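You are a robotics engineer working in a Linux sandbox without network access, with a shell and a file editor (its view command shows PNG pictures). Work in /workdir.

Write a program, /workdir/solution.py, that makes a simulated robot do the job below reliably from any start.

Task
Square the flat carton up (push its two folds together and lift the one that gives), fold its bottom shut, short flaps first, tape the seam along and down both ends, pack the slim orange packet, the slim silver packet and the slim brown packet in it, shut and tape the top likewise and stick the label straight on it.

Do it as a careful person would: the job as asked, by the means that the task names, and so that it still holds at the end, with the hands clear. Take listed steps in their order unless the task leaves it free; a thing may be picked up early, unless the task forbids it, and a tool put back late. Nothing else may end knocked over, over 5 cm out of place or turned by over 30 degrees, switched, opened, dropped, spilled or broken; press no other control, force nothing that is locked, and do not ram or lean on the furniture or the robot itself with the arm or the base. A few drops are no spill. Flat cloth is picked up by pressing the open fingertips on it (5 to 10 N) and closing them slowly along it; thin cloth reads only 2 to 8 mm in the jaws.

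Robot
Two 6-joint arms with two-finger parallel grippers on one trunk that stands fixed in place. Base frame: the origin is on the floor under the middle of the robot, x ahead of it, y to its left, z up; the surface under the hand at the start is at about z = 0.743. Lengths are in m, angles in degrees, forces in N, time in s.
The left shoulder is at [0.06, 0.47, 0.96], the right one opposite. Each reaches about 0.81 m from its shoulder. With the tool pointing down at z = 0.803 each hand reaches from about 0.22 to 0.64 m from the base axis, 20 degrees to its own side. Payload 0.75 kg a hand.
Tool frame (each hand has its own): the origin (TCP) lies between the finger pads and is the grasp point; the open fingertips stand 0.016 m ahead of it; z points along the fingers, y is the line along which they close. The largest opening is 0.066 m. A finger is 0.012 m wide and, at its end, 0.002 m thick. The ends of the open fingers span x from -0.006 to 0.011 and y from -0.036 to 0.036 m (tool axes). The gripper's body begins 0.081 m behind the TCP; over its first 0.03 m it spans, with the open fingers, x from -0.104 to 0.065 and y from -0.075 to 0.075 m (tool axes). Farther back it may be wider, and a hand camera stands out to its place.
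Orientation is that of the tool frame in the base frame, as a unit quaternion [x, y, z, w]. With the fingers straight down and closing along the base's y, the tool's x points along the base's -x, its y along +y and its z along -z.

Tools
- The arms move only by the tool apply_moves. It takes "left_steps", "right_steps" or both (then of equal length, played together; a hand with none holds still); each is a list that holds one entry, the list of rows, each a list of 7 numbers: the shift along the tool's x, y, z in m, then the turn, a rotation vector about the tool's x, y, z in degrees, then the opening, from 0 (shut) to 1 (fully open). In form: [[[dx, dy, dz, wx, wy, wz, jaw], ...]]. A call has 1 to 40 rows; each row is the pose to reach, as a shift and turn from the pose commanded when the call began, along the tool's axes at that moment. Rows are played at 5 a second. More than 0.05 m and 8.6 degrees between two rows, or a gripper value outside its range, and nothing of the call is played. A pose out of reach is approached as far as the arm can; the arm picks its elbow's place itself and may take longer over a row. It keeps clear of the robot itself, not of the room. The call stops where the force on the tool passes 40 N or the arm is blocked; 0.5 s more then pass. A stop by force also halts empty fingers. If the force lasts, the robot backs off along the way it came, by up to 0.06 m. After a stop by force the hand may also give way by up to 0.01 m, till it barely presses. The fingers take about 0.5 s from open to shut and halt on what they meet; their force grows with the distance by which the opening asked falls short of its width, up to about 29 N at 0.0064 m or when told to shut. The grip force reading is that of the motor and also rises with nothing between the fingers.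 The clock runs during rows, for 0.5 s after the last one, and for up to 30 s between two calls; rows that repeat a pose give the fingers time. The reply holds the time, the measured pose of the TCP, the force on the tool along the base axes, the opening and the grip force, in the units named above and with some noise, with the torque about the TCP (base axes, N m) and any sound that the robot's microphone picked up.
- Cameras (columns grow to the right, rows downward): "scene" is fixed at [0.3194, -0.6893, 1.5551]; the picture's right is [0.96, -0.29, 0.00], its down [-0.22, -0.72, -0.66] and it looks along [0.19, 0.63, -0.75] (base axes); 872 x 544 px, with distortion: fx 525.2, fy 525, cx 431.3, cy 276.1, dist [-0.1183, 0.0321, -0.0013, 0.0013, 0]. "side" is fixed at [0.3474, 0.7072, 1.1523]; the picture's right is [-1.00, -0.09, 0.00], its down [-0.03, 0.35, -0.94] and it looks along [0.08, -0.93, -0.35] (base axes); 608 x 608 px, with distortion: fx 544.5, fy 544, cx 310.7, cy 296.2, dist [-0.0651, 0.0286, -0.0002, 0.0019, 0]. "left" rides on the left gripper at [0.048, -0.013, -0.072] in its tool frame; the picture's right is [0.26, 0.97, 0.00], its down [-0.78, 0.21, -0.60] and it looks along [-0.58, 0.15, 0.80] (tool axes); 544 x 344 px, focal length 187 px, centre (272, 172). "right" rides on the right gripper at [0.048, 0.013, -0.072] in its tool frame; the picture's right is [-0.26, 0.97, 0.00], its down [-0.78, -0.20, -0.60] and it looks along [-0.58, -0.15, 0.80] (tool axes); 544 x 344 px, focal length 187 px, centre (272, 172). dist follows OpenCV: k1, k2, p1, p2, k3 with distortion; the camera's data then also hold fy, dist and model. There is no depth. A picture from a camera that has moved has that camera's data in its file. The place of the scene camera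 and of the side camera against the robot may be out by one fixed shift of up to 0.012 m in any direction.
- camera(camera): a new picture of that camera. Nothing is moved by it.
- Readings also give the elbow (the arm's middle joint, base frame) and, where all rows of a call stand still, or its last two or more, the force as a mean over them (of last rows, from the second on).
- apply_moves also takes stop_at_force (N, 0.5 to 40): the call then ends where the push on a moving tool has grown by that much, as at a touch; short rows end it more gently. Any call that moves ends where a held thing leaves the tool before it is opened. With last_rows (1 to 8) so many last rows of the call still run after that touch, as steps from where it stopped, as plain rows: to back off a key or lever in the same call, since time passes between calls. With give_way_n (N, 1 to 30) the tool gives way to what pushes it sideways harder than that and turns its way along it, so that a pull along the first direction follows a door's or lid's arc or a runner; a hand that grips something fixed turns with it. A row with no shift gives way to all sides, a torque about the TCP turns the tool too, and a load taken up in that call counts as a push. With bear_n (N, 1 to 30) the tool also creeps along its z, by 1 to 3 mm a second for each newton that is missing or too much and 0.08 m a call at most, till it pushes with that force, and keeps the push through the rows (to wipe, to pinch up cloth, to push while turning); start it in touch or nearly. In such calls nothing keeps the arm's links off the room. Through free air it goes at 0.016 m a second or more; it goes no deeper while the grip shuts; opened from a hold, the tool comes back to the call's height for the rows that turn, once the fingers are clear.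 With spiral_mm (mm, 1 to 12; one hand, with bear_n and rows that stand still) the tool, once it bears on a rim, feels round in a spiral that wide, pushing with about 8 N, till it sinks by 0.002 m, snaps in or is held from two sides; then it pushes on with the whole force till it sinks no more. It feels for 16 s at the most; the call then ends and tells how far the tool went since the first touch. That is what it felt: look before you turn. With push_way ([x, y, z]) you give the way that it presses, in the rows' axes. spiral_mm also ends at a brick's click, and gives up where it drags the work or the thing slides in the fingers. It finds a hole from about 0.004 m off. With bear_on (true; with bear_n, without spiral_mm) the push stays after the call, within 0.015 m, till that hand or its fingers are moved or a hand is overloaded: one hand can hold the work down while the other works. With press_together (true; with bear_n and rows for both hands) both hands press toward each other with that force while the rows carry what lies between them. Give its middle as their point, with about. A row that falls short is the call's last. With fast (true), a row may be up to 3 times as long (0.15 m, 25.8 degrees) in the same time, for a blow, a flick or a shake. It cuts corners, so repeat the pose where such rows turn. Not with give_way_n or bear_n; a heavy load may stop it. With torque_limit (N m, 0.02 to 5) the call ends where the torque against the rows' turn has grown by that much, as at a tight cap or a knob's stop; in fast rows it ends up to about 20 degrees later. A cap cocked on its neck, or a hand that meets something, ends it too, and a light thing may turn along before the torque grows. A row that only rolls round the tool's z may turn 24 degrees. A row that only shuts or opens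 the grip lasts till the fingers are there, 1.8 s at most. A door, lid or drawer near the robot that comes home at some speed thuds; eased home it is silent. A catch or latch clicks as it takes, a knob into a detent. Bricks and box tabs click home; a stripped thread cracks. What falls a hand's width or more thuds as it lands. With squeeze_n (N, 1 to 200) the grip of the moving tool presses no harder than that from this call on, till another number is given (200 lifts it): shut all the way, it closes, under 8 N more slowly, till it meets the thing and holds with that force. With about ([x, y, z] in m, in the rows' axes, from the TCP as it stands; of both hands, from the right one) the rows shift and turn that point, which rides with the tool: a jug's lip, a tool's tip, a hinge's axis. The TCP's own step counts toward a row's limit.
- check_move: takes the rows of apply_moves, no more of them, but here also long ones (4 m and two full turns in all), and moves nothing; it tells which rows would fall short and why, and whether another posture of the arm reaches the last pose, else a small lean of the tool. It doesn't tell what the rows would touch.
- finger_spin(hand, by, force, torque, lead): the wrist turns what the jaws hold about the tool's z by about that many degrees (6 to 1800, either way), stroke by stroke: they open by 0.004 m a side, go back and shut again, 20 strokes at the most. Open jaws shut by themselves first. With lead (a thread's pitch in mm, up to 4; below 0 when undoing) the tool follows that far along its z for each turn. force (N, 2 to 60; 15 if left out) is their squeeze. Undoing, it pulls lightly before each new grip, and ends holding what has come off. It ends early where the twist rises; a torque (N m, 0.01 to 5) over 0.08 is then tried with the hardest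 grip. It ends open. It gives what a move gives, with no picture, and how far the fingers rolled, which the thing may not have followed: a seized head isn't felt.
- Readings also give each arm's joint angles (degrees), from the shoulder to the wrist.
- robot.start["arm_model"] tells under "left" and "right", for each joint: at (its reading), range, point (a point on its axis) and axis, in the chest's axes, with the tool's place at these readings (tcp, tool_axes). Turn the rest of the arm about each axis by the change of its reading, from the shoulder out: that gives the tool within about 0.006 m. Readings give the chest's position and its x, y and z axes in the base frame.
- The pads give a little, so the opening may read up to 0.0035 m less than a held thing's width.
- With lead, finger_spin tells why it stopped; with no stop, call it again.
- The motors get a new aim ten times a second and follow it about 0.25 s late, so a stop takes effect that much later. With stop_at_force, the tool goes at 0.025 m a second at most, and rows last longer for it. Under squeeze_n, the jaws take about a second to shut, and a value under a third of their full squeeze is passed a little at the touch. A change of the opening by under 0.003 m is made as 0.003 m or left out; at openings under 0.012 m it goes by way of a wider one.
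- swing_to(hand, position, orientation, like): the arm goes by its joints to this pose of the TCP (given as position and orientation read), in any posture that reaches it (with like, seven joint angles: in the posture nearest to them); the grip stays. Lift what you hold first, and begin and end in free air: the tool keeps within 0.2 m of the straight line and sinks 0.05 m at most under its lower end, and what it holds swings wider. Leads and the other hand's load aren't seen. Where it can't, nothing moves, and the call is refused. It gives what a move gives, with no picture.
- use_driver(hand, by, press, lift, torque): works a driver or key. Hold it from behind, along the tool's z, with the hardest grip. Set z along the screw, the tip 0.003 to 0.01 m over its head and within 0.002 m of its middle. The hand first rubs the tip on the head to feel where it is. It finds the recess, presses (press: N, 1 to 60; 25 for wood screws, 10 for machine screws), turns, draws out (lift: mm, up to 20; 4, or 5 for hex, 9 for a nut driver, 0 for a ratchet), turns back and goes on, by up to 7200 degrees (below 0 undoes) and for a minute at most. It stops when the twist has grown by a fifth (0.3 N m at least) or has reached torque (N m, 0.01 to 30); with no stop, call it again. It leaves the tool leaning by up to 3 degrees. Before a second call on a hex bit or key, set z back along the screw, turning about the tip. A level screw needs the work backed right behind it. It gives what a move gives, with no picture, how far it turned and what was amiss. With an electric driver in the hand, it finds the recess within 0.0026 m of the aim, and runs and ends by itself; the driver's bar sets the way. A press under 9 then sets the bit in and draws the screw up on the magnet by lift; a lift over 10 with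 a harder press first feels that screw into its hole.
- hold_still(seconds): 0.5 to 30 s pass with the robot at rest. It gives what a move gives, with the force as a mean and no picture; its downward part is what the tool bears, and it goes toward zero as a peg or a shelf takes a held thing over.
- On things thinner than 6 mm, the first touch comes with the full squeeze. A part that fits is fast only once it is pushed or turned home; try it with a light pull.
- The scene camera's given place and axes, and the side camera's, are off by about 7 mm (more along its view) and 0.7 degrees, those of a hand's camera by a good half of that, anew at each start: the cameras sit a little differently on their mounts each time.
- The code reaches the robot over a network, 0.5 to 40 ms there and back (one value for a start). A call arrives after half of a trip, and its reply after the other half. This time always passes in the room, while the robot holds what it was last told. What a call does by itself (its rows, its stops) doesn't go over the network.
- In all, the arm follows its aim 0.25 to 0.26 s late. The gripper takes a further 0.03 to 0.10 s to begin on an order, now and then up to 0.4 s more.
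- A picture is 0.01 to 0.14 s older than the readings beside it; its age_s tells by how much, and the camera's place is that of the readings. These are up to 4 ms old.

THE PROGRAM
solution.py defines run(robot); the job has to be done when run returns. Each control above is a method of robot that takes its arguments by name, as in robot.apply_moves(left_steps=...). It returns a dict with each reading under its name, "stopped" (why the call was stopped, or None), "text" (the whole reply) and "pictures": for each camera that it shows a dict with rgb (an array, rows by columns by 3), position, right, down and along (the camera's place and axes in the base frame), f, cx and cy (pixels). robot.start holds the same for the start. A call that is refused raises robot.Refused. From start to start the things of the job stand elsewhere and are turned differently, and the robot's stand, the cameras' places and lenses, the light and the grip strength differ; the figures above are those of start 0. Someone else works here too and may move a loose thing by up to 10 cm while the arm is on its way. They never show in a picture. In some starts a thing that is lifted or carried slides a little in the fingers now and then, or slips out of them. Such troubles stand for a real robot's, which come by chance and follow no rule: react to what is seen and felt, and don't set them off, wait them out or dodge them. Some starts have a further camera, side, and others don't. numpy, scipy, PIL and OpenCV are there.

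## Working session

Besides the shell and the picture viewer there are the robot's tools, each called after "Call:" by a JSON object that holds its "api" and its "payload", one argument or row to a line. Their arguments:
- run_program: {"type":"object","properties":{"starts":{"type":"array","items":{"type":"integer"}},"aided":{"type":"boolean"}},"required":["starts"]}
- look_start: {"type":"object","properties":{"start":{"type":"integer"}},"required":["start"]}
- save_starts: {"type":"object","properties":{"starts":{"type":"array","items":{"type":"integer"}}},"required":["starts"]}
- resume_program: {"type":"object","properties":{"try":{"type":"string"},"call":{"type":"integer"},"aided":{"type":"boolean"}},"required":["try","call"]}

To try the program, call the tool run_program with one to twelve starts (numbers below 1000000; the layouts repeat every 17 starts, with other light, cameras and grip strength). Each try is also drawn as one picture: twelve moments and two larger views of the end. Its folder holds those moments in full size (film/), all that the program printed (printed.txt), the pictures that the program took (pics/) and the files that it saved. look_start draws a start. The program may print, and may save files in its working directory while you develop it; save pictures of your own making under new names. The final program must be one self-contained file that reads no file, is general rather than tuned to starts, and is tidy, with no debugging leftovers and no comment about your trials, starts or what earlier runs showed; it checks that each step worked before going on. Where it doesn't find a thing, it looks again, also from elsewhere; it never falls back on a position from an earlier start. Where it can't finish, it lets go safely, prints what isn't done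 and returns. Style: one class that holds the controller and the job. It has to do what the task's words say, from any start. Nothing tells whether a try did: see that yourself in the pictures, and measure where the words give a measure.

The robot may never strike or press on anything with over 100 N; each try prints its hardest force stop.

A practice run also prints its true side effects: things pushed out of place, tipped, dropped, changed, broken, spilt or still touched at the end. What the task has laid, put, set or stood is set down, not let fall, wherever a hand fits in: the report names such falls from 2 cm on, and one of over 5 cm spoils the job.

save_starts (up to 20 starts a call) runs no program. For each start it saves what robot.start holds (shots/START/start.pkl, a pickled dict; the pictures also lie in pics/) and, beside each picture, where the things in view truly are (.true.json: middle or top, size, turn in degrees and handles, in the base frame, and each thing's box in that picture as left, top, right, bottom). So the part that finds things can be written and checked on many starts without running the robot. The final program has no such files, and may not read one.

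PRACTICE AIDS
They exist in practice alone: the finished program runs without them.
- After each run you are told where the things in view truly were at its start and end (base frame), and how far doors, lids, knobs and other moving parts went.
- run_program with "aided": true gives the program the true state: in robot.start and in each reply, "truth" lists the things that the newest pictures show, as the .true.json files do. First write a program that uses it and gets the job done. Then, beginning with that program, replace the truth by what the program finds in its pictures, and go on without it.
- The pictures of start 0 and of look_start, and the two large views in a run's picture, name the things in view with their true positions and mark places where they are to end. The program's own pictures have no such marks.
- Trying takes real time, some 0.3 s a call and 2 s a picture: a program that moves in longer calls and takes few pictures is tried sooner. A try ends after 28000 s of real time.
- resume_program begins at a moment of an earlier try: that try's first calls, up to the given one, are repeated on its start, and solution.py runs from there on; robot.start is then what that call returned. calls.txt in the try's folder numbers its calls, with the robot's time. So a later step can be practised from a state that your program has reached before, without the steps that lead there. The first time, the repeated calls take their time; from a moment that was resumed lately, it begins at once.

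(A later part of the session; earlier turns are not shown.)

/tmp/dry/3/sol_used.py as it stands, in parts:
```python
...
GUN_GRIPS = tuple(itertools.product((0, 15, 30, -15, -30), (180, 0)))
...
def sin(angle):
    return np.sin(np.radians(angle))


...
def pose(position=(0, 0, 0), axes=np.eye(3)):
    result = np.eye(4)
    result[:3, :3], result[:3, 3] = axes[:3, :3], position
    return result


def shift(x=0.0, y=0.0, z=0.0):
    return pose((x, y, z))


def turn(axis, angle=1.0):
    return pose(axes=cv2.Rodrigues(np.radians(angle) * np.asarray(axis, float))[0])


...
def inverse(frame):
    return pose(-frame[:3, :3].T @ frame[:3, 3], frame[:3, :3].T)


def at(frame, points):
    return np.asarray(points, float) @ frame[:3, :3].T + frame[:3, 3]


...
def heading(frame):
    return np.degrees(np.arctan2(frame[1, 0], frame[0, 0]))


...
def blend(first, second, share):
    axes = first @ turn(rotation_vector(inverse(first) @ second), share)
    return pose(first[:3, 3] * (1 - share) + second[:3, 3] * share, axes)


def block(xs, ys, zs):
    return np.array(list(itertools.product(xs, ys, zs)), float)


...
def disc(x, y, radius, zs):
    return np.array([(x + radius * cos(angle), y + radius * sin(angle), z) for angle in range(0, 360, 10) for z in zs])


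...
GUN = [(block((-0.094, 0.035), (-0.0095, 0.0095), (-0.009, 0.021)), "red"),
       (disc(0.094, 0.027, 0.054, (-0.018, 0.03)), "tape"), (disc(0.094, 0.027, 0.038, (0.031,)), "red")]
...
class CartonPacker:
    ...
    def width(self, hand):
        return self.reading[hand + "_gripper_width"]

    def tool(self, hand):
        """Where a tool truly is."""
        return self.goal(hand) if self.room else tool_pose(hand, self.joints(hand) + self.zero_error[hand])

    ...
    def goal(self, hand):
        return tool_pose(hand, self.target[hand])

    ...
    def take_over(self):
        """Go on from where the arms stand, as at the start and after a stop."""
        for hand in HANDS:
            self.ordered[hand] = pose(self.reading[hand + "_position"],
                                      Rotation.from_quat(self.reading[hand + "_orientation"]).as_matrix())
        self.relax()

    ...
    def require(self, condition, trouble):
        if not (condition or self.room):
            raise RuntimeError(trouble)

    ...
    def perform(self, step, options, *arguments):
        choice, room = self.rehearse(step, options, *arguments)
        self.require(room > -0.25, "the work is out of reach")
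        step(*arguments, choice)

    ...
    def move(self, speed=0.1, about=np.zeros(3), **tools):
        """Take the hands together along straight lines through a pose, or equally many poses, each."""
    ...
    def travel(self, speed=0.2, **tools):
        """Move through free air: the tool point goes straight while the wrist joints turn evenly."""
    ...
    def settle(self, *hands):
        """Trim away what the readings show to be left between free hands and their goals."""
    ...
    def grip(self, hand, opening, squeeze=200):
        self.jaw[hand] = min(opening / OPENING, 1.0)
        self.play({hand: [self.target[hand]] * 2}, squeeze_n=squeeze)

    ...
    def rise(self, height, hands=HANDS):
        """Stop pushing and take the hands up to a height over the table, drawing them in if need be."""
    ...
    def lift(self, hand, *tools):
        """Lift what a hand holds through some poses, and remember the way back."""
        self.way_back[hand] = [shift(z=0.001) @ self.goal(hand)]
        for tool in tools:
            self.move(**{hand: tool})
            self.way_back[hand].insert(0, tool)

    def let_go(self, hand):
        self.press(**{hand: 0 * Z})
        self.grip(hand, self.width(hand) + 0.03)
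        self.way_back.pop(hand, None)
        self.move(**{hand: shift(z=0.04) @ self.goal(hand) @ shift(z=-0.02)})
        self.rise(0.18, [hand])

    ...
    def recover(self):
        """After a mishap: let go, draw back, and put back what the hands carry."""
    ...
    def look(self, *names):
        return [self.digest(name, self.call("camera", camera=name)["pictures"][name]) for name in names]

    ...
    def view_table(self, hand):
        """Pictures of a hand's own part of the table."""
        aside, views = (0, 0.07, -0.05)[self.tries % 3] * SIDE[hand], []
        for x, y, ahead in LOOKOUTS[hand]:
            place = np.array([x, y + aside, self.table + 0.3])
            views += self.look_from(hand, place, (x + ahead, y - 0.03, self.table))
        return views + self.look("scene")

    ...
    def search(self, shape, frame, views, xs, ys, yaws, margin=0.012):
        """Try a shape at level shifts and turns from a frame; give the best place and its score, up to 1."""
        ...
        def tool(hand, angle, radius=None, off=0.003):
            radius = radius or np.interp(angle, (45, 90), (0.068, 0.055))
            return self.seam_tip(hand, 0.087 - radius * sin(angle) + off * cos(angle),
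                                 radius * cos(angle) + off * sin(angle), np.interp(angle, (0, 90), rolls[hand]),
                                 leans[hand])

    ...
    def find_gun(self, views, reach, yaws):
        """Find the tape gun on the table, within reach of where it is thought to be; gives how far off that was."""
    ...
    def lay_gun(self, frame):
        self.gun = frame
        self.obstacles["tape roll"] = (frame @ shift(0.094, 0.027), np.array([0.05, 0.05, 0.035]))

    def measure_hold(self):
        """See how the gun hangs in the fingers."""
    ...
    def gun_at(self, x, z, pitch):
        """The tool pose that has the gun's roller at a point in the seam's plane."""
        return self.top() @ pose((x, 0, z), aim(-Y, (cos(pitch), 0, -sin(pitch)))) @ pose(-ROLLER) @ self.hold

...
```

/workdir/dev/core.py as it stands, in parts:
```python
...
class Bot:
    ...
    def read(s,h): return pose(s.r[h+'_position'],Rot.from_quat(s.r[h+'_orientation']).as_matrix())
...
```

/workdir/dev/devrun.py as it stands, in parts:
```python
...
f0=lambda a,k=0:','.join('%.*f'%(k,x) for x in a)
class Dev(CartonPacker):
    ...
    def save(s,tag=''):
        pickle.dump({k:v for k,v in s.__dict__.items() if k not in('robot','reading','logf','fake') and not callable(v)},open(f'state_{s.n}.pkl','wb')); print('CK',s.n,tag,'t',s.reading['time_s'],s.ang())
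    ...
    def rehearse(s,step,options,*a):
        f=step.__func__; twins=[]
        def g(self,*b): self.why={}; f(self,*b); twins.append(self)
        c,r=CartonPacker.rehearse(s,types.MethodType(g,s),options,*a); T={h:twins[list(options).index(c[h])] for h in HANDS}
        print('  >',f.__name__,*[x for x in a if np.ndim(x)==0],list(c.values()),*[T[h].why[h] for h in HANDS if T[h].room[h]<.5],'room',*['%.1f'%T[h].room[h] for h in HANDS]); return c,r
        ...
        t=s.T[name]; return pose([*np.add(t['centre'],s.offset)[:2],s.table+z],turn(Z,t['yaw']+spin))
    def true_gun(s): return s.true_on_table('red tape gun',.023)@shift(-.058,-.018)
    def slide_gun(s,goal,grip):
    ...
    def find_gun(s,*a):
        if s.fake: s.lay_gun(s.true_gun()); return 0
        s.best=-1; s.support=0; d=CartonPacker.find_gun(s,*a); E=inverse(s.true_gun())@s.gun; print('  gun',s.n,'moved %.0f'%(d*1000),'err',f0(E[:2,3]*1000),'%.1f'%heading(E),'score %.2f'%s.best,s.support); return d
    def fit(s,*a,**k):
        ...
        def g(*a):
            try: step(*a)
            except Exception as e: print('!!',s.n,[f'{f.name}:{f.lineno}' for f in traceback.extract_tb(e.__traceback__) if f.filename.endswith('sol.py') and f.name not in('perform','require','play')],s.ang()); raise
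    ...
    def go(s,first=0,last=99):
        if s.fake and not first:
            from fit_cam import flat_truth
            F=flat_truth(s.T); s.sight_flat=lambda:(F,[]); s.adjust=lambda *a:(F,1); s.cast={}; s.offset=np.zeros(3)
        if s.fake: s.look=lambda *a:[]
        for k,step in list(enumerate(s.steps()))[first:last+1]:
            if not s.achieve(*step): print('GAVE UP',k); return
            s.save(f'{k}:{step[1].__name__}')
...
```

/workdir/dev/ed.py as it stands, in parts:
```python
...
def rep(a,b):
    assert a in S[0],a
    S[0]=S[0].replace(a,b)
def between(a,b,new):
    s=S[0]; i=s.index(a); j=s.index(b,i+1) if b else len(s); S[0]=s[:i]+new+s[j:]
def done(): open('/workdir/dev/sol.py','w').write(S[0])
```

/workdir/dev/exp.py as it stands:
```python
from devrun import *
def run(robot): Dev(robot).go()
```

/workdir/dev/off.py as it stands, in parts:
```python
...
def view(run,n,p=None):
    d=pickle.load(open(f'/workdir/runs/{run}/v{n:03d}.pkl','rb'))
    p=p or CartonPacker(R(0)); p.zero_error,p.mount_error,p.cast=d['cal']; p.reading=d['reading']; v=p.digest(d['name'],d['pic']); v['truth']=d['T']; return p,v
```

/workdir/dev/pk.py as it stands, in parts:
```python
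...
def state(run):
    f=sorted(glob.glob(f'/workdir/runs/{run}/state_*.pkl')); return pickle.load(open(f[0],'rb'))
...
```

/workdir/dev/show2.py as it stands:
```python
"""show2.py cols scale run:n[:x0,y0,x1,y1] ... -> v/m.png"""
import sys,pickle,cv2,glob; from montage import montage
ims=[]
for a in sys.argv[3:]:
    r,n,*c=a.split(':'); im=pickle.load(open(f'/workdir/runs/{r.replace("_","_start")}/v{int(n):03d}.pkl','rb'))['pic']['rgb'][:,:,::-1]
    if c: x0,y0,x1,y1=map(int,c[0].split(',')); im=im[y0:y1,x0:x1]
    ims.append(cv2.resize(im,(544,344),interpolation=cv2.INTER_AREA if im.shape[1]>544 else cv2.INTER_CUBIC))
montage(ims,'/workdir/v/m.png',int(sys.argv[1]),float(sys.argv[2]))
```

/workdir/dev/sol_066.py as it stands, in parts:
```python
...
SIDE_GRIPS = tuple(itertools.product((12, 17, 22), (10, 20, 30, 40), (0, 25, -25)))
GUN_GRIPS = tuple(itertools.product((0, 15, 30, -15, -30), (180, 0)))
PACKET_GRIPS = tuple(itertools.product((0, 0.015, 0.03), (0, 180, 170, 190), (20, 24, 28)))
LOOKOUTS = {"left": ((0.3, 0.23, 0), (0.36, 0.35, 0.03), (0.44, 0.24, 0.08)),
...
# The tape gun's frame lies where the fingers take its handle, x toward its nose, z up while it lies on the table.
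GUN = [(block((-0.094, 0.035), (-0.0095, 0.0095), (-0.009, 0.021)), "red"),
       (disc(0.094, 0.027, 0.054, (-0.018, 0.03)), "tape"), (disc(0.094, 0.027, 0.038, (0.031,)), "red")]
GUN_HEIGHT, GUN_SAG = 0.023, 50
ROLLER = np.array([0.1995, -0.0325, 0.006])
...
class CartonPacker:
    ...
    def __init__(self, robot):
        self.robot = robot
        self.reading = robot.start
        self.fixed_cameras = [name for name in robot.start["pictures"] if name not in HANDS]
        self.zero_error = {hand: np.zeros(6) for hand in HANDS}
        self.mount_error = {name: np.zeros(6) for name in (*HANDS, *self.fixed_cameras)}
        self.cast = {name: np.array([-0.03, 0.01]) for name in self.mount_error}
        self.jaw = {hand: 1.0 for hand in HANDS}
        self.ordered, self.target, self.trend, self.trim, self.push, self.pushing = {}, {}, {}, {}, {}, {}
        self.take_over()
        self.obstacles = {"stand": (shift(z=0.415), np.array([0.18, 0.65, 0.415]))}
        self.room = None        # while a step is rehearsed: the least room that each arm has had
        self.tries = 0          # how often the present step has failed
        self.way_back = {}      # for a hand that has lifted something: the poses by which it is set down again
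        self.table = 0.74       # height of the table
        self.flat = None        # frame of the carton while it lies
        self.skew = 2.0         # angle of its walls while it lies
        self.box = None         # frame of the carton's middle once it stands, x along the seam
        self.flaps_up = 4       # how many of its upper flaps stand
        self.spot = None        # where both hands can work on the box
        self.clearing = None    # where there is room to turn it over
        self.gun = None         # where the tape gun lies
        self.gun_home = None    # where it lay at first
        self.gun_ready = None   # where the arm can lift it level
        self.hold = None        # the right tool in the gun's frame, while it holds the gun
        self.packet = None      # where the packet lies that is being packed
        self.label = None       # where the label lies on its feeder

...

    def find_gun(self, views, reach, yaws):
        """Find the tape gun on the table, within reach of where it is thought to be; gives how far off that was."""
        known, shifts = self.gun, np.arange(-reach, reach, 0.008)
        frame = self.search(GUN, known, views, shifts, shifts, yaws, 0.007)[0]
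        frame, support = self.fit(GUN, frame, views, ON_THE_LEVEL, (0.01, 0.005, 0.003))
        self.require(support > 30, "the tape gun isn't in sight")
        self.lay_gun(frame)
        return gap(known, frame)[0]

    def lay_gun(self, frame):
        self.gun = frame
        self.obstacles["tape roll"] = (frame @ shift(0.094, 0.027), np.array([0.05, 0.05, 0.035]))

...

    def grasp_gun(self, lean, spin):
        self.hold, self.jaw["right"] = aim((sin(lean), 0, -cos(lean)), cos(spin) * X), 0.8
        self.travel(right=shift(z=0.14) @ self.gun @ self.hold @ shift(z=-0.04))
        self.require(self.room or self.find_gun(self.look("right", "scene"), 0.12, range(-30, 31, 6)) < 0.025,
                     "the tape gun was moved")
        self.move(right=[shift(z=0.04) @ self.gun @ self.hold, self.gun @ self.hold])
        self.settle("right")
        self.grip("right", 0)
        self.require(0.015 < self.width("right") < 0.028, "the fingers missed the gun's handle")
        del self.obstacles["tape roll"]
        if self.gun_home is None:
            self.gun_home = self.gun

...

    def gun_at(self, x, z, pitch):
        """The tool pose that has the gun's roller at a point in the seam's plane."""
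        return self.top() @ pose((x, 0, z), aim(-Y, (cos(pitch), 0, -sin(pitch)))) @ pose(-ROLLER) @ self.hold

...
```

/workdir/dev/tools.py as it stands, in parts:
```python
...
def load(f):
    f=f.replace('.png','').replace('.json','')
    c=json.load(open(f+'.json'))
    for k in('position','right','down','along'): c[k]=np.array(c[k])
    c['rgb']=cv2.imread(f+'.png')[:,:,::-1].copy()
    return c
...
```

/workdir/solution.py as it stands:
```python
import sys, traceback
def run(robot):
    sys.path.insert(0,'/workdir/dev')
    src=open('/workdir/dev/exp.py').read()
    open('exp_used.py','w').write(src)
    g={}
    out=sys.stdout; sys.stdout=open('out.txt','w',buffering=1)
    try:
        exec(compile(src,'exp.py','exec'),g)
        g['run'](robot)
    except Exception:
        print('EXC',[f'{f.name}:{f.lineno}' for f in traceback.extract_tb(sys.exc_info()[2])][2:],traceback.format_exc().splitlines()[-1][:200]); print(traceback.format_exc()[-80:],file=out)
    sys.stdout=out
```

View /workdir/v/m.png

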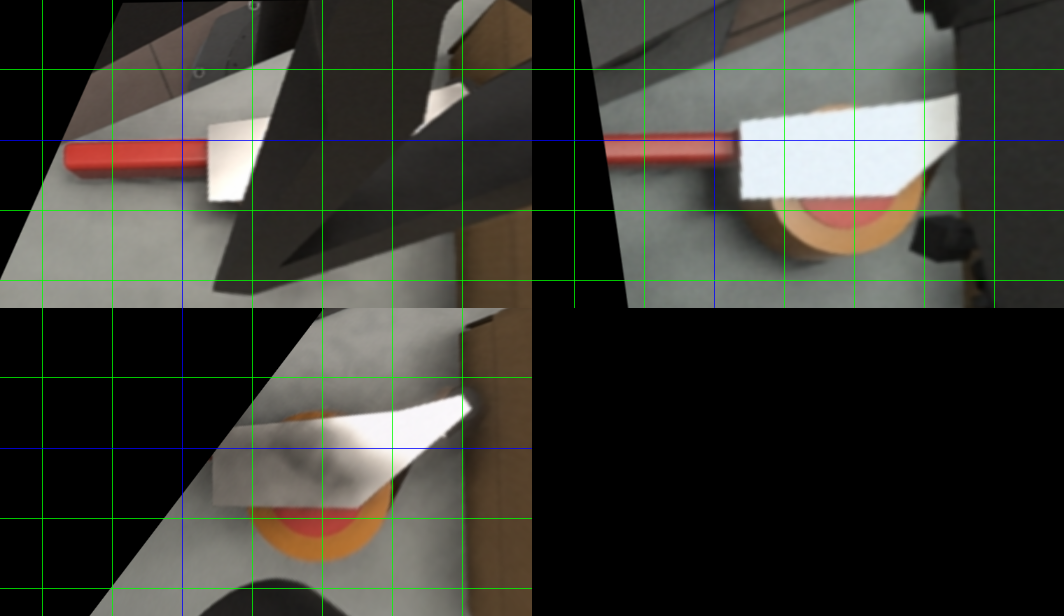

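```bash
cd /workdir/dev; cp /workdir/solution.py stub.py; cat > e1.py <<'E'
from ed import *
rep('''GUN_GRIPS = tuple(itertools.product((0, 15, 30, -15, -30), (180, 0)))
''','''GUN_GRIPS = tuple(itertools.product((0, -0.065), (0, 20, -20), (0, 15, 30, -15, -30, 50), (180, 0)))
''')
rep('''GUN_HEIGHT, GUN_SAG''','''GUN_UPSIDE_DOWN = [(block((-0.094, 0.018), (-0.0095, 0.0095), (-0.009, 0.021)), "red"),
                   *((body[body[:, 1] > 0.042] * (1, -1, 1), colour) for body, colour in GUN[1:])]
GUN_HEIGHT, GUN_SAG''')
rep('''        self.gun_home = None ''','''        self.gun_shape = GUN    # how it looks, by the face that is up
        self.gun_home = None ''')
between('''    def find_gun(self''','''    def lay_gun(''','''    def find_gun(self, views, reach, yaws, shapes):
        """Find the tape gun on the table, within reach of where it is thought to be; gives how far off that was."""
        known, shifts = self.gun, np.arange(-reach, reach, 0.008)
        frame, _, self.gun_shape = max(((*self.search(shape, known, views, shifts, shifts, yaws, 0.007), shape)
                                        for shape in shapes), key=lambda found: found[1])
        frame, support = self.fit(self.gun_shape, frame, views, ON_THE_LEVEL, (0.01, 0.005, 0.003))
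        self.require(support > 30, "the tape gun isn't in sight")
        self.lay_gun(frame)
        return gap(known, frame)[0]

''')
between('''    def grasp_gun(self''','''    def gun_at(''','''    @staticmethod
    def gun_hold(x, roll, lean, spin):
        """The tool in the gun's frame, at a point of its handle."""
        return shift(x) @ turn(X, roll) @ aim((sin(lean), 0, -cos(lean)), cos(spin) * X)

    def grasp_gun(self, *grip):
        self.hold, self.jaw["right"] = self.gun_hold(*grip), 0.8
        self.travel(right=shift(z=0.14) @ self.gun @ self.hold @ shift(z=-0.04))
        self.require(self.room or self.find_gun(self.look("right", "scene"), 0.12, range(-30, 31, 6),
                                                [self.gun_shape]) < 0.025, "the tape gun was moved")
        self.move(right=[shift(z=0.04) @ self.gun @ self.hold, self.gun @ self.hold])
        self.settle("right")
        self.grip("right", 0)
        self.require(0.015 < self.width("right") < 0.035, "the fingers missed the gun's handle")
        del self.obstacles["tape roll"]
        if self.gun_home is None:
            self.gun_home = self.gun

    def slide_gun(self, goal, grip):
        """Take the gun by its handle and slide it over the table."""
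        x, roll, lean, spin = grip["right"]
        self.grasp_gun(x, roll, lean, spin)
        self.move(speed=0.08, right=[blend(self.gun, goal, share) @ self.gun_hold(x, roll * (1 - share), lean, spin)
                                     for share in np.linspace(0, 1, 9)])
        self.lay_gun(goal)
        self.let_go("right")

    def turn_gun_over(self, grip):
        """Lift the gun by its handle's end till it hangs, and lay it down on its other face, nose first."""
        x, roll, lean, spin = grip["right"]
        self.grasp_gun(x, roll, lean, spin)
        place = self.gun_ready[:3, 3] + 0.31 * Z
        self.move(right=[shift(z=0.05) @ self.goal("right"), pose(place, self.gun) @ self.gun_hold(0, 0, 0, spin)])
        self.travel(right=pose(place, self.gun_ready) @ self.gun_hold(0, 0, 0, spin + 180))
        arc = [(0.105, 0.29), *((0.17 - 0.28 * sin(angle), 0.275 * cos(angle) - 0.023) for angle in range(10, 86, 15))]
        self.move(speed=0.08, right=[shift(z=z) @ self.gun_ready @ self.gun_hold(x, 0, 35, spin + 180) for x, z in arc])
        self.let_go("right")

    def bring_gun(self, goal):
        """Look for the gun and see to it that it lies at a goal, the right way up."""
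        for _ in range(2):
            self.gun = pose((0.48, -0.38, self.table + GUN_HEIGHT))
            self.find_gun(self.view_table("right"), 0.3, range(0, 360, 8), [GUN, GUN_UPSIDE_DOWN])
            if self.gun_shape is GUN:
                break
            self.perform(self.turn_gun_over, [grip for grip in GUN_GRIPS if grip[0]])
        self.require(self.gun_shape is GUN, "the tape gun lies upside down")
        if np.any(np.greater(gap(self.gun, goal), (0.02, 10))):
            self.perform(self.slide_gun, GUN_GRIPS, goal)

    def take_gun(self):
        """Lift the gun level: the hand leans so far that the handle's end lies against it."""
        self.grasp_gun(0, 0, 35, 0)
        self.hold, self.push["right"] = self.gun_hold(0, 0, GUN_SAG, 0), 3 * Z
        self.lift("right", *(shift(z=height) @ self.gun @ self.hold for height in (0.03, 0.28)))
        self.measure_hold()

''')
done()
E
cat ed.py; ./py e1.py; cat gs.py; grep -n "def gun_at" -B3 -A3 sol.py
```

```text
"""tiny edit helper: from ed import *; rep/between; done()"""
S=[open('/workdir/dev/sol.py').read()]
def rep(a,b):
    assert a in S[0],a
    S[0]=S[0].replace(a,b)
def between(a,b,new):
    s=S[0]; i=s.index(a); j=s.index(b,i+1) if b else len(s); S[0]=s[:i]+new+s[j:]
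def done(): open('/workdir/dev/sol.py','w').write(S[0])
from pk import *
S=[];E=[]
for d in sorted(glob.glob('/workdir/runs/05[69]*')+glob.glob('/workdir/runs/06[45]*')):
    run=d.split('/')[-1]
    if run.endswith('14'): continue
    for l in open(d+'/log.txt'):
        m=re.match(r'(\d+) (find_gun|grasp_gun):\d+ look right',l) or (run[:3]=='065' and re.match(r'(534|537|540|726|729|732) ',l))
        if not m: continue
        p,v=view(run,int(m[1])); t=v['truth'].get('red tape gun'); st=state(run)
        if not t or t['tilt']>5: continue
        G=pose([*np.add(t['centre'],st['offset'])[:2],st['table']+.023],turn(Z,t['yaw']))@shift(-.058,-.018)
        S.append(float(likeness(v,p.eye(v),GUN,G,block(NEARBY/15,NEARBY/15,(0,)),.007).max())); F,n=p.fit(GUN,G,[v],ON_THE_LEVEL,(.01,.005,.003)); e=inverse(G)@F; E.append([e[0,3]*1000,e[1,3]*1000,heading(e),n])
print(np.percentile(S,[0,5,10,25,50,75]).round(2),len(S),'rms',np.sqrt(np.mean(np.square(E),0)).round(1),'min n',np.min(E,0)[3])
1183-        self.lift("right", *(shift(z=height) @ self.gun @ self.hold for height in (0.03, 0.28)))
1184-        self.measure_hold()
1185-
1186:    def gun_at(self, x, z, pitch):
1187-        """The tool pose that has the gun's roller at a point in the seam's plane."""
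1188-        return self.top() @ pose((x, 0, z), aim(-Y, (cos(pitch), 0, -sin(pitch)))) @ pose(-ROLLER) @ self.hold
1189-
```

```bash
cd /workdir/dev; cat > e1.py <<'E'
from ed import *
rep("[(0.105, 0.29), *((0.17 - 0.28 * sin(angle)","[(0.18, 0.29), *((0.2 - 0.31 * sin(angle)")
done()
E
./py e1.py
sed -i "s/def true_gun(s): return s.true_on_table('red tape gun',.023)@shift(-.058,-.018)/def true_gun(s): return s.true_on_table('red tape gun',.023)@shift(-.058,-.018 if s.T['red tape gun']['tilt']<90 else .018)/; s/'score %.2f'%s.best,s.support); return d/'score',f0(s.scores[-len(a[-1]):],2),s.support,'tilt',s.T['red tape gun']['tilt']); return d/" devrun.py
cat > gs2.py <<'E'
from pk import *
import time
for run in ('066_start13','066_start3','065_start4'):
    d='/workdir/runs/'+run; st=state(run)
    L=[l.split() for l in open(d+'/log.txt')]
    for k,l in enumerate(L):
        if len(l)>3 and l[1].startswith('view_table') and l[3]=='scene' and L[k-1][-1]=='right':
            n=int(l[0]); p=None; V=[]
            for m in (n-7,n-4,n-1,n): p,v=view(run,m,p); V.append(v)
            t0=time.time(); sh=np.arange(-.3,.3,.008); K=pose((.48,-.38,st['table']+.023))
            print(run,n,[(round(float(s),2),F[:2,3].round(2).tolist(),round(heading(F))) for F,s in (p.search(sp,K,V,sh,sh,range(0,360,8),.007) for sp in (GUN,GUN_UPSIDE_DOWN))],round(time.time()-t0),flush=True)
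            if n>650: break
run='064_start15'; p=None; V=[]
for m in (248,269,245): p,v=view(run,m,p); V.append(v)
print([(round(float(s),2),F[:2,3].round(2).tolist(),round(heading(F))) for F,s in (p.search(sp,K,V,sh,sh,range(0,360,8),.007) for sp in (GUN,GUN_UPSIDE_DOWN))])
E
timeout 560 ./py gs2.py
```

```text
066_start13 145 [(0.51, [0.49, -0.51], 16), (0.1, [0.48, -0.5], 40)] 19
066_start13 280 [(0.21, [0.46, -0.48], 56), (0.12, [0.41, -0.53], -128)] 18
066_start13 547 [(0.47, [0.49, -0.5], 16), (0.13, [0.41, -0.53], -160)] 16
066_start13 649 [(0.38, [0.68, -0.41], 104), (0.1, [0.64, -0.42], 120)] 17
066_start13 680 [(0.32, [0.68, -0.41], 104), (0.14, [0.64, -0.42], 120)] 19
066_start3 146 [(0.39, [0.52, -0.5], -8), (0.12, [0.65, -0.58], 128)] 16
066_start3 285 [(0.1, [0.45, -0.47], 56), (0.15, [0.41, -0.52], -128)] 19
066_start3 524 [(0.48, [0.52, -0.51], 0), (0.14, [0.68, -0.57], 144)] 17
066_start3 663 [(0.1, [0.46, -0.47], 56), (0.15, [0.41, -0.52], -128)] 19
065_start4 541 [(0.33, [0.51, -0.43], -8), (0.07, [0.52, -0.41], 16)] 18
065_start4 581 [(0.26, [0.45, -0.47], 56), (0.05, [0.41, -0.52], -128)] 18
065_start4 733 [(0.21, [0.45, -0.46], 56), (0.01, [0.41, -0.52], -128)] 16
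[(0.07, [0.23, -0.41], -120), (0.11, [0.23, -0.41], -120)]
```

```bash
cd /workdir/dev; cat gm.py; ./py gm.py 066_3:278 066_3:281 066_3:284 066_3:285 064_15:248 064_15:245
```

```text
from off import *
ims=[]
for a in sys.argv[1:]:
    r,n=a.split(':'); p,v=view(r.replace('_','_start'),int(n))
    im=np.hstack([v['rgb'][:,:,::-1],np.dstack([v['robot']*90,(colour_map(v,'tape')>0)*255,(colour_map(v,'red')>0)*255])]); ims.append(cv2.resize(im.astype(np.uint8),(760,240)))
ims+=[ims[0]*0]*(len(ims)%2); cv2.imwrite('/workdir/v/m.png',np.vstack([np.hstack(ims[k:k+2]) for k in range(0,len(ims),2)]))
```

View /workdir/v/m.png

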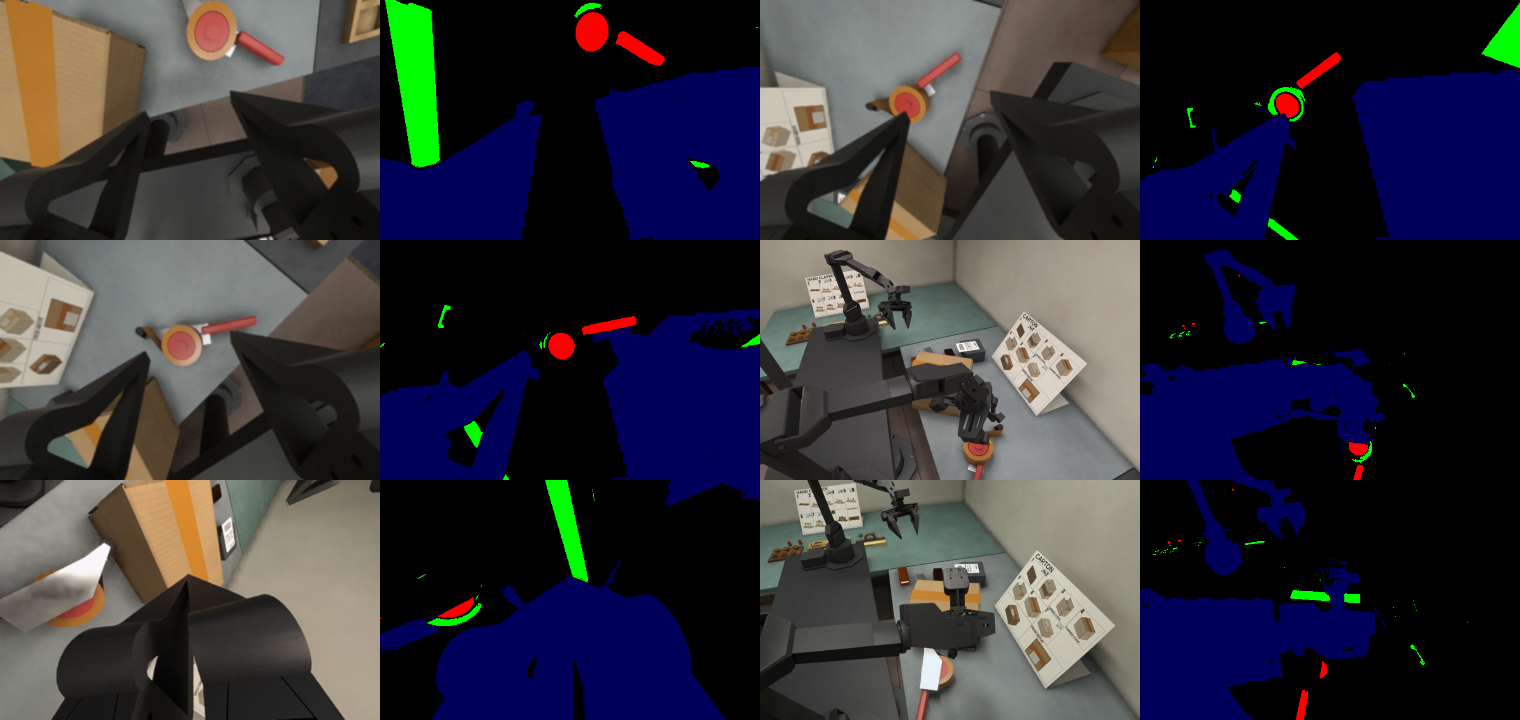

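```bash
cd /workdir/dev; cat > e1.py <<'E'
from ed import *
between('GUN = [(block','GUN_HEIGHT, GUN_SAG','''# Its first two parts, the handle and the hub, show in any light; upside down, a plate hides most of the hub.
HUB = disc(0.094, 0.027, 0.038, (0.031,))
GUN = [(block((-0.094, 0.035), (-0.0095, 0.0095), (-0.009, 0.021)), "red"), (HUB, "red"),
       (disc(0.094, 0.027, 0.054, (-0.018, 0.03)), "tape")]
GUN_UPSIDE_DOWN = [(block((-0.094, 0.018), (-0.0095, 0.0095), (-0.009, 0.021)), "red"),
                   (HUB[HUB[:, 1] > 0.039] * (1, -1, 1), "red")]
''')
rep('''        frame, _, self.gun_shape = max(((*self.search(shape, known, views, shifts, shifts, yaws, 0.007), shape)
''','''        frame, _, self.gun_shape = max(((*self.search(shape[:2], known, views, shifts, shifts, yaws, 0.007), shape)
''')
done()
E
./py e1.py; sed -i 's/p.search(sp,/p.search(sp[:2],/' gs2.py; timeout 560 ./py gs2.py
```

```text
066_start13 145 [(0.71, [0.48, -0.51], 16), (0.17, [0.48, -0.51], 48)] 10
066_start13 280 [(0.61, [0.46, -0.48], 56), (0.28, [0.41, -0.53], -128)] 10
066_start13 547 [(0.69, [0.48, -0.5], 16), (0.3, [0.41, -0.53], -160)] 11
066_start13 649 [(0.51, [0.66, -0.42], 96), (0.3, [0.65, -0.42], 128)] 9
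066_start13 680 [(0.45, [0.66, -0.42], 96), (0.24, [0.65, -0.42], 128)] 11
066_start3 146 [(0.52, [0.52, -0.5], -8), (0.22, [0.52, -0.51], 32)] 9
066_start3 285 [(0.61, [0.45, -0.47], 56), (0.32, [0.41, -0.52], -128)] 9
066_start3 524 [(0.7, [0.52, -0.51], 0), (0.2, [0.67, -0.57], 144)] 10
066_start3 663 [(0.5, [0.46, -0.47], 56), (0.31, [0.41, -0.52], -128)] 10
065_start4 541 [(0.51, [0.51, -0.43], -8), (0.1, [0.52, -0.44], -8)] 10
065_start4 581 [(0.45, [0.45, -0.47], 56), (0.16, [0.41, -0.52], -128)] 10
065_start4 733 [(0.7, [0.45, -0.46], 56), (0.17, [0.41, -0.54], -120)] 10
[(0.12, [0.23, -0.41], -120), (0.31, [0.26, -0.34], 64)]
```

```bash
cd /workdir/dev; grep -n "CK" /workdir/runs/066_start13/out.txt | tail -2; sed -n 615,622p /workdir/runs/066_start13/calls.txt | cut -c1-100; cat > exp.py <<'E'
from devrun import *
def run(robot):
    s=Dev(robot,('066_start13',537)); s.gun_shape=GUN; s.take_over(); s.jaw={'left':1.0,'right':1.0}; s.flaps_up=0
    s.recover(); s.tries=1
    s.rise(.3); s.bring_gun(s.gun_ready); s.save('a')
    s.bring_gun(s.gun_ready)
    s.perform(s.turn_gun_over,[g for g in GUN_GRIPS if g[0]]); s.save('b')
    s.bring_gun(s.gun_ready); s.save('c')
    s.tries=0; s.go(13,14)
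E
```

```text
76:CK 459 11:make_room t 700.8 c 0.453,-0.005,0.789 y-25 t90 w89 b90,90,90,90 t0,-0,0,-0
93:CK 537 12:pack_packet t 798.4 c 0.454,-0.003,0.789 y-25 t90 w89 b90,90,90,90 t0,-0,0,-0
615 908.1 s camera
616 908.1 s camera
617 908.2 s camera
618 913.6 s apply_moves
619 914.8 s apply_moves
620 915.7 s apply_moves
621 917.3 s apply_moves
622 921.3 s apply_moves
```

Call:
{"api": "resume_program", "payload": {
  "try": "066_start13",
  "call": 618,
  "aided": true
}}

```text
start 13: the program ran to its end; ended at 984 s after 48 calls; force stops 0; side effects: none; picture: runs/067_start13/film.png
truly, at the start (base frame, m): flat carton middle [0.467, -0.079, 0.739], turned -74.0 degrees; slim orange packet middle [0.31, 0.198, 0.749], turned -93.0 degrees; flat carton inside top [0.424, -0.091, 0.826], turned -74.0 degrees; slim silver packet middle [0.403, 0.145, 0.749], turned -92.0 degrees; slim brown packet middle [0.494, 0.213, 0.749], turned -88.0 degrees; label middle [0.63, 0.18, 0.812], turned -56.0 degrees; flat carton left bottom flap middle [0.371, -0.069, 0.746], turned to 0.0 degrees (shut 90.0, open 0.0); flat carton front bottom flap middle [0.377, -0.104, 0.739], turned to 0.0 degrees (shut 90.0, open 0.0); label feeder middle [0.651, 0.194, 0.775], turned -56.0 degrees; flat carton left wall middle [0.458, -0.045, 0.746], turned to 2.0 degrees (shut 90.0, open 0.0); flat carton back bottom flap middle [0.422, -0.268, 0.749], turned to 0.0 degrees (shut 90.0, open 0.0); flat carton right bottom flap middle [0.435, -0.301, 0.742], turned to -0.0 degrees (shut 90.0, open 0.0); flat carton back wall middle [0.512, -0.243, 0.749], turned to 178.0 degrees (shut 90.0, open 0.0); flat carton left top flap middle [0.544, -0.021,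 0.746], turned to 0.0 degrees (shut 90.0, open 0.0); flat carton front top flap middle [0.557, -0.054, 0.739], turned to 0.0 degrees (shut 90.0, open 0.0); flat carton right wall middle [0.522, -0.277, 0.742], turned to 2.0 degrees (shut 90.0, open 0.0)
truly, at the end (base frame, m): flat carton middle [0.455, -0.005, 0.789], turned -25.0 degrees; slim orange packet middle [0.447, -0.033, 0.756], turned -25.0 degrees; flat carton inside top [0.418, -0.083, 0.745], turned -25.0 degrees; slim silver packet middle [0.4, -0.139, 0.756], turned -25.0 degrees; slim brown packet middle [0.421, -0.085, 0.756], turned -25.0 degrees; label middle [0.63, 0.18, 0.812], turned -56.0 degrees; red tape gun middle [0.453, -0.411, 0.766], turned 54.0 degrees; block holder middle [0.522, -0.733, 0.747], turned 5.0 degrees; flat carton back wall middle [0.383, -0.163, 0.789], turned to 90.9 degrees (shut 90.0, open 0.0); printing block middle [0.407, -0.863, 0.76], turned -79.0 degrees; printing block middle [0.495, -0.856, 0.76], turned -94.0 degrees; flat carton front top flap middle [0.441, -0.036, 0.867], turned to 51.9 degrees (shut 90.0, open 0.0); flat carton back top flap middle [0.398, -0.132, 0.866], turned to 53.4 degrees (shut 90.0, open 0.0); flat carton left top flap middle [0.348, -0.05, 0.836], turned to 90.3 degrees (shut 90.0, open 0.0); printing block middle [0.583, -0.848, 0.76], turned -82.0 degrees; flat carton right wall middle [0.529, -0.136, 0.789], turned to 89.1 degrees (shut 90.0, open 0.0)
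truly, parts that move: flat carton left bottom flap turns from 90 (shut) to 0 (open) degrees: 0 at the start, 0 to 151.3 on the way, 89.8 at the end; flat carton front bottom flap turns from 90 (shut) to 0 (open) degrees: 0 at the start, -0.8 to 90.4 on the way, 90 at the end; flat carton left wall turns from 90 (shut) to 0 (open) degrees: 2 at the start, 2 to 135 on the way, 89.1 at the end; flat carton back bottom flap turns from 90 (shut) to 0 (open) degrees: 0 at the start, -1.3 to 90.4 on the way, 90 at the end; flat carton right bottom flap turns from 90 (shut) to 0 (open) degrees: -0 at the start, -0.1 to 149.6 on the way, 89.8 at the end; flat carton back wall turns from 90 (shut) to 0 (open) degrees: 178 at the start, 45 to 178 on the way, 90.9 at the end; flat carton left top flap turns from 90 (shut) to 0 (open) degrees: 0 at the start, 0 to 148.8 on the way, 90.3 at the end; flat carton front top flap turns from 90 (shut) to 0 (open) degrees: 0 at the start, -0.1 to 90.3 on the way, 51.9 at the end
hand): the held thing left the tool; the commanded pose is now the measured one
```

```bash
cd /workdir/dev; cat /workdir/runs/067_start13/out.txt | cut -c1-200; ./L 067_13 36 50 130
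```

```text
  gun 554 moved 189 err -0,1 -0.7 score 0.59,0.28 371 tilt 0
  > slide_gun [(0, 0, 0, 180), (0, -20, 0, 180)] room 1.0 1.0
  gun 557 moved 2 err -0,-1 -0.1 score 0.64 132 tilt 0
CK 567 a t 958.3 c 0.455,-0.005,0.789 y-25 t90 w89 b90,90,90,90 t90,88,52,53
  gun 577 moved 94 err 1,-1 0.1 score 0.58,0.23 280 tilt 0
  > turn_gun_over [(-0.065, 0, 0, 180), (-0.065, 0, 0, 180)] room 1.0 1.0
  gun 580 moved 1 err 1,-0 -0.1 score 0.59 112 tilt 0
   >> 585 turn_gun_over:1163 move stopped in row 6 (right hand): the held thing left the tool; the commanded pose is now the measured one
EXC ['perform:452', 'turn_gun_over:1163', 'move:504', 'play:49', 'play:491'] RuntimeError: stopped in row 6 (right hand): the held thing left the tool; the commanded pose is now the measured one
```

```bash
cd /workdir/dev; ./L 067_13 555 590 110; ./py show2.py 2 1 067_13:579 067_13:580; ls /workdir/runs/067_start13/film
```

```text
555 grasp_gun:1138 travel | r e -1,0,0 F -5,0,-1 w53 | c 0.455,-0.005,0.789 y-25 t90 w89 b90,90,90,90 t90,88,5
558 grasp_gun:1141 move | r e -2,-1,1 F -4,-0,4 w53 | c 0.455,-0.005,0.789 y-25 t90 w89 b90,90,90,90 t90,88,52
559 grasp_gun:1142 settle | r e 2,0,1 F -6,0,1 w53 | c 0.455,-0.005,0.789 y-25 t90 w89 b90,90,90,90 t90,88,52,
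560 grasp_gun:1142 settle | r e 3,0,1 F 6,-1,1 w53 | c 0.455,-0.005,0.789 y-25 t90 w89 b90,90,90,90 t90,88,52,
561 grasp_gun:1142 settle | r e 0,0,1 F 2,-0,1 w52 | c 0.455,-0.005,0.789 y-25 t90 w89 b90,90,90,90 t90,88,52,
562 grasp_gun:1143 grip | r e 0,1,5 F 3,-1,5 w22 | c 0.455,-0.005,0.789 y-25 t90 w89 b90,90,90,90 t90,88,52,53
563 slide_gun:1153 move | r e -1,2,-2 F 2,1,-3 w22 | c 0.455,-0.005,0.789 y-25 t90 w89 b90,90,90,90 t90,88,52,
564 let_go:578 press | r e -1,3,-2 F 4,-0,-4 w22 | c 0.455,-0.005,0.789 y-25 t90 w89 b90,90,90,90 t90,88,52,53
565 let_go:579 grip | r e -1,2,-1 F 3,0,-1 w52 | c 0.455,-0.005,0.789 y-25 t90 w89 b90,90,90,90 t90,88,52,53
566 let_go:581 move | r e -1,2,-1 F -0,1,-2 w52 | c 0.455,-0.005,0.789 y-25 t90 w89 b90,90,90,90 t90,88,52,53
567 rise:559 travel | r e 1,1,-0 F -0,0,-2 w52 | c 0.455,-0.005,0.789 y-25 t90 w89 b90,90,90,90 t90,88,52,53
568 look_from:618 travel | r e -1,1,0 F 0,-1,-2 w66 | c 0.455,-0.005,0.789 y-25 t90 w89 b90,90,90,90 t90,88,52
569 look_from:620 wait | c 0.455,-0.005,0.789 y-25 t90 w89 b90,90,90,90 t90,88,52,53
571 look_from:618 travel | r e -0,3,-2 F -2,1,-1 w66 | c 0.455,-0.005,0.789 y-25 t90 w89 b90,90,90,90 t90,88,5
572 look_from:620 wait | c 0.455,-0.005,0.789 y-25 t90 w89 b90,90,90,90 t90,88,52,53
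574 look_from:618 travel | r e 0,3,-2 F -3,0,-1 w66 | c 0.455,-0.005,0.789 y-25 t90 w89 b90,90,90,90 t90,88,52
575 look_from:620 wait | c 0.455,-0.005,0.789 y-25 t90 w89 b90,90,90,90 t90,88,52,53
578 grasp_gun:1138 travel | r e -1,0,-1 F 1,-1,0 w53 | c 0.455,-0.005,0.789 y-25 t90 w89 b90,90,90,90 t90,88,5
581 grasp_gun:1141 move | r e -1,0,-1 F 1,-0,1 w53 | c 0.455,-0.005,0.789 y-25 t90 w89 b90,90,90,90 t90,88,52,
582 grasp_gun:1142 settle | r e 1,1,0 F -2,2,1 w53 | c 0.455,-0.005,0.789 y-25 t90 w89 b90,90,90,90 t90,88,52,
583 grasp_gun:1142 settle | r e 1,-1,1 F 3,1,-2 w53 | c 0.455,-0.005,0.789 y-25 t90 w89 b90,90,90,90 t90,88,52
584 grasp_gun:1143 grip | r e 0,-1,1 F 2,-0,-0 w22 | c 0.455,-0.005,0.789 y-25 t90 w89 b90,90,90,90 t90,88,52,
585 turn_gun_over:1163 move | r e -32,-43,-206 F 0,-0,-3 w0 | c 0.455,-0.005,0.789 y-25 t90 w89 b90,90,90,90 t
00_0s.png
01_35s.png
02_72s.png
03_116s.png
04_170s.png
05_249s.png
06_399s.png
07_550s.png
08_727s.png
09_857s.png
10_944s.png
11_984s.png
```

View /workdir/v/m.png

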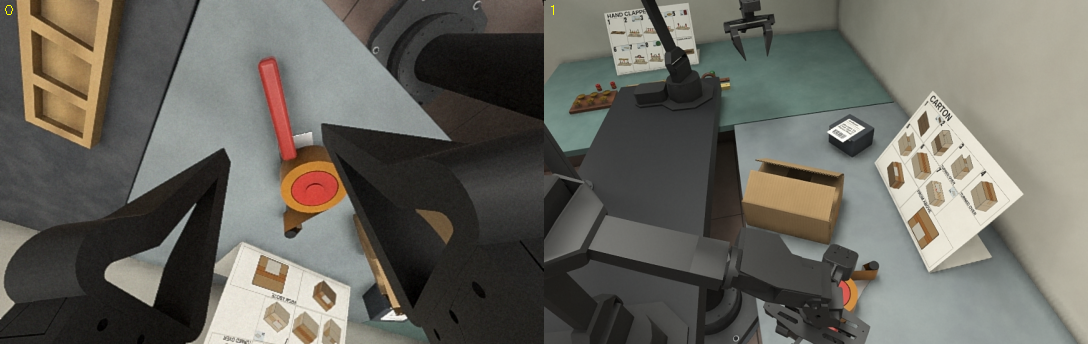

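```bash
cd /workdir/dev; ./py - <<'E'
import pickle,glob,re
for d in sorted(glob.glob('/workdir/runs/05[4-9]*')+glob.glob('/workdir/runs/06*'),key=lambda d:(int(d.split('start')[1]),d)):
    o=[]
    try: L=open(d+'/log.txt').read().split('\n')
    except: continue
    for l in L:
        m=re.match(r'(\d+) measure_hold:\d+ look right',l)
        if m:
            r=pickle.load(open(d+'/v%03d.pkl'%int(m[1]),'rb'))['reading']; o.append('%.0f'%r['right_gripper_force'])
    out=open(d+'/out.txt').read()
    h=re.findall(r'hold \d+ (\S+) sag (\d+)',out)
    if o: print(d[-11:],' '.join(o[:2]),'SLIP' if 'left the tool' in out else '    ',' '.join(f'{a.split(",")[0]},{a.split(",")[2]}/{b}' for a,b in h[:9]))
E
```

```text
/059_start0 29 29      -6,-2/48 -6,-6/48 -9,-4/47 -6,-3/45
/064_start0 29 29      -4,-2/48 -3,-5/47 -6,-4/47 -4,-5/46 -3,-3/48 -4,-4/48 -6,-4/48 -3,-5/47
/054_start1 33 32      -5,-4/49 -6,-4/49 -6,-4/49 -6,-5/48 -7,-3/50 -8,-3/49 -10,-4/51 -9,-4/51 -4,-1/51
/064_start1 33 33      -5,-3/48 -7,-3/48 -9,-3/49 -7,-3/49 -3,-2/49 -6,-1/50 -7,-3/50 -7,-4/50
/054_start2 30 29      -6,-3/47 -7,-5/48 -9,-2/48 -8,-5/49 -6,2/41 -7,-0/43 -10,-1/47 -9,-2/47
/064_start3 17 21 SLIP -6,-4/49 -4,-5/47 -6,-4/46 -7,-3/43
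/066_start3 21 21      -4,1/50 -2,-0/50 -4,-1/50 -5,0/49 -5,1/49 -3,0/49 -5,-1/50 -4,-3/50
/064_start4 26 26      -8,-3/51 -5,-5/50 -5,-5/49 -8,-3/48
/065_start4 25 24      4,-2/51 4,-2/51 3,-3/50 1,-1/49
/056_start5 33 33      -5,-4/48 -4,-5/48 -6,-3/47 -5,-4/48 -6,-4/48 -5,-6/48 -7,-4/48 -6,-6/50
/054_start6 33 33      -6,2/42 -7,3/41 -9,4/43 -9,5/42
/059_start6 33 33      -8,-1/45 -8,-0/45 -10,-1/49 -11,-0/49 -7,-2/49 -7,-1/48 -10,-1/49 -9,-2/50
/056_start8 33 33      -1,-4/32 -5,0/31 -7,1/32 -6,-0/32 -3,-5/38 -7,-1/38 -10,-1/40 -9,-2/40
/056_start9 22 22 SLIP -8,-0/55 -7,1/53 -10,2/54 -10,-1/57 -5,-2/53 -6,-0/50 -8,0/52 -7,-2/56
064_start10 32 33      -7,-3/49 -7,-3/48 -7,-2/48 -12,-2/48 -6,-3/49 -5,-4/48 -8,-2/47 -11,-3/49
056_start11 33 33      -8,-1/49 -8,-2/51 -10,-1/51 -11,-5/50 -6,-6/50 -6,-3/49 -8,-1/48 -7,-1/47
059_start12 25 25      -5,-4/50 -5,-4/49 -7,-4/48 -7,-4/48 -7,-5/50 -6,-5/49 -8,-4/49 -8,-4/48
066_start13 33 33 SLIP -2,-2/49 -3,-1/49 -6,0/49 -3,-1/48 -3,2/51
059_start15 32 32 SLIP -7,-5/47 -10,-3/48 -10,-4/50 -8,-6/48
064_start15 32 32 SLIP -4,-3/46 -8,-1/49 -8,0/49 -7,-3/48
066_start15 32 33      -7,0/49 -4,0/50 -4,-0/50 -3,-2/49 -5,3/51 -3,3/51 -4,3/52 -2,0/51
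054_start16 33 33      -4,1/36 -9,2/38 -11,2/39 -9,3/39
066_start16 33 33      0,0/42 -2,2/41 -3,1/43 -3,4/43 -3,-0/50 -8,0/50 -11,1/51 -8,-0/51
```

```bash
cd /workdir/dev; cat > exp.py <<'E'
from devrun import *
def run(robot):
    s=Dev(robot); s.go(0,0)
    s.rise(.3); s.bring_gun(s.gun_ready); s.save('a')
    s.bring_gun(s.gun_ready)
    mv=s.move
    def move(**k):
        import sys
        if sys._getframe(1).f_code.co_name=='turn_gun_over':
            P=list(k['right'])
            if len(P)==2: P=[P[0]]+[blend(P[0],P[1],t) for t in (.2,.4,.6,.8,1)]
            for T in P:
                mv(**{**k,'right':T}); s.look('right','scene'); t=s.T['red tape gun']; print('   g',s.n,t['centre'],t['yaw'],t['tilt'],t['foot_top_z'],f0(at(inverse(s.tool('right')),np.add(t['handles'][0],s.offset))*1000),s.width('right'))
        else: mv(**k)
    def flip():
        c,r=s.rehearse(s.turn_gun_over,[g for g in GUN_GRIPS if g[0]]); s.move=move
        try: s.turn_gun_over(c)
        finally: del s.move
    flip(); s.save('b')
    s.bring_gun(s.gun_ready); s.save('c')
E
```

```text
(no output)
```

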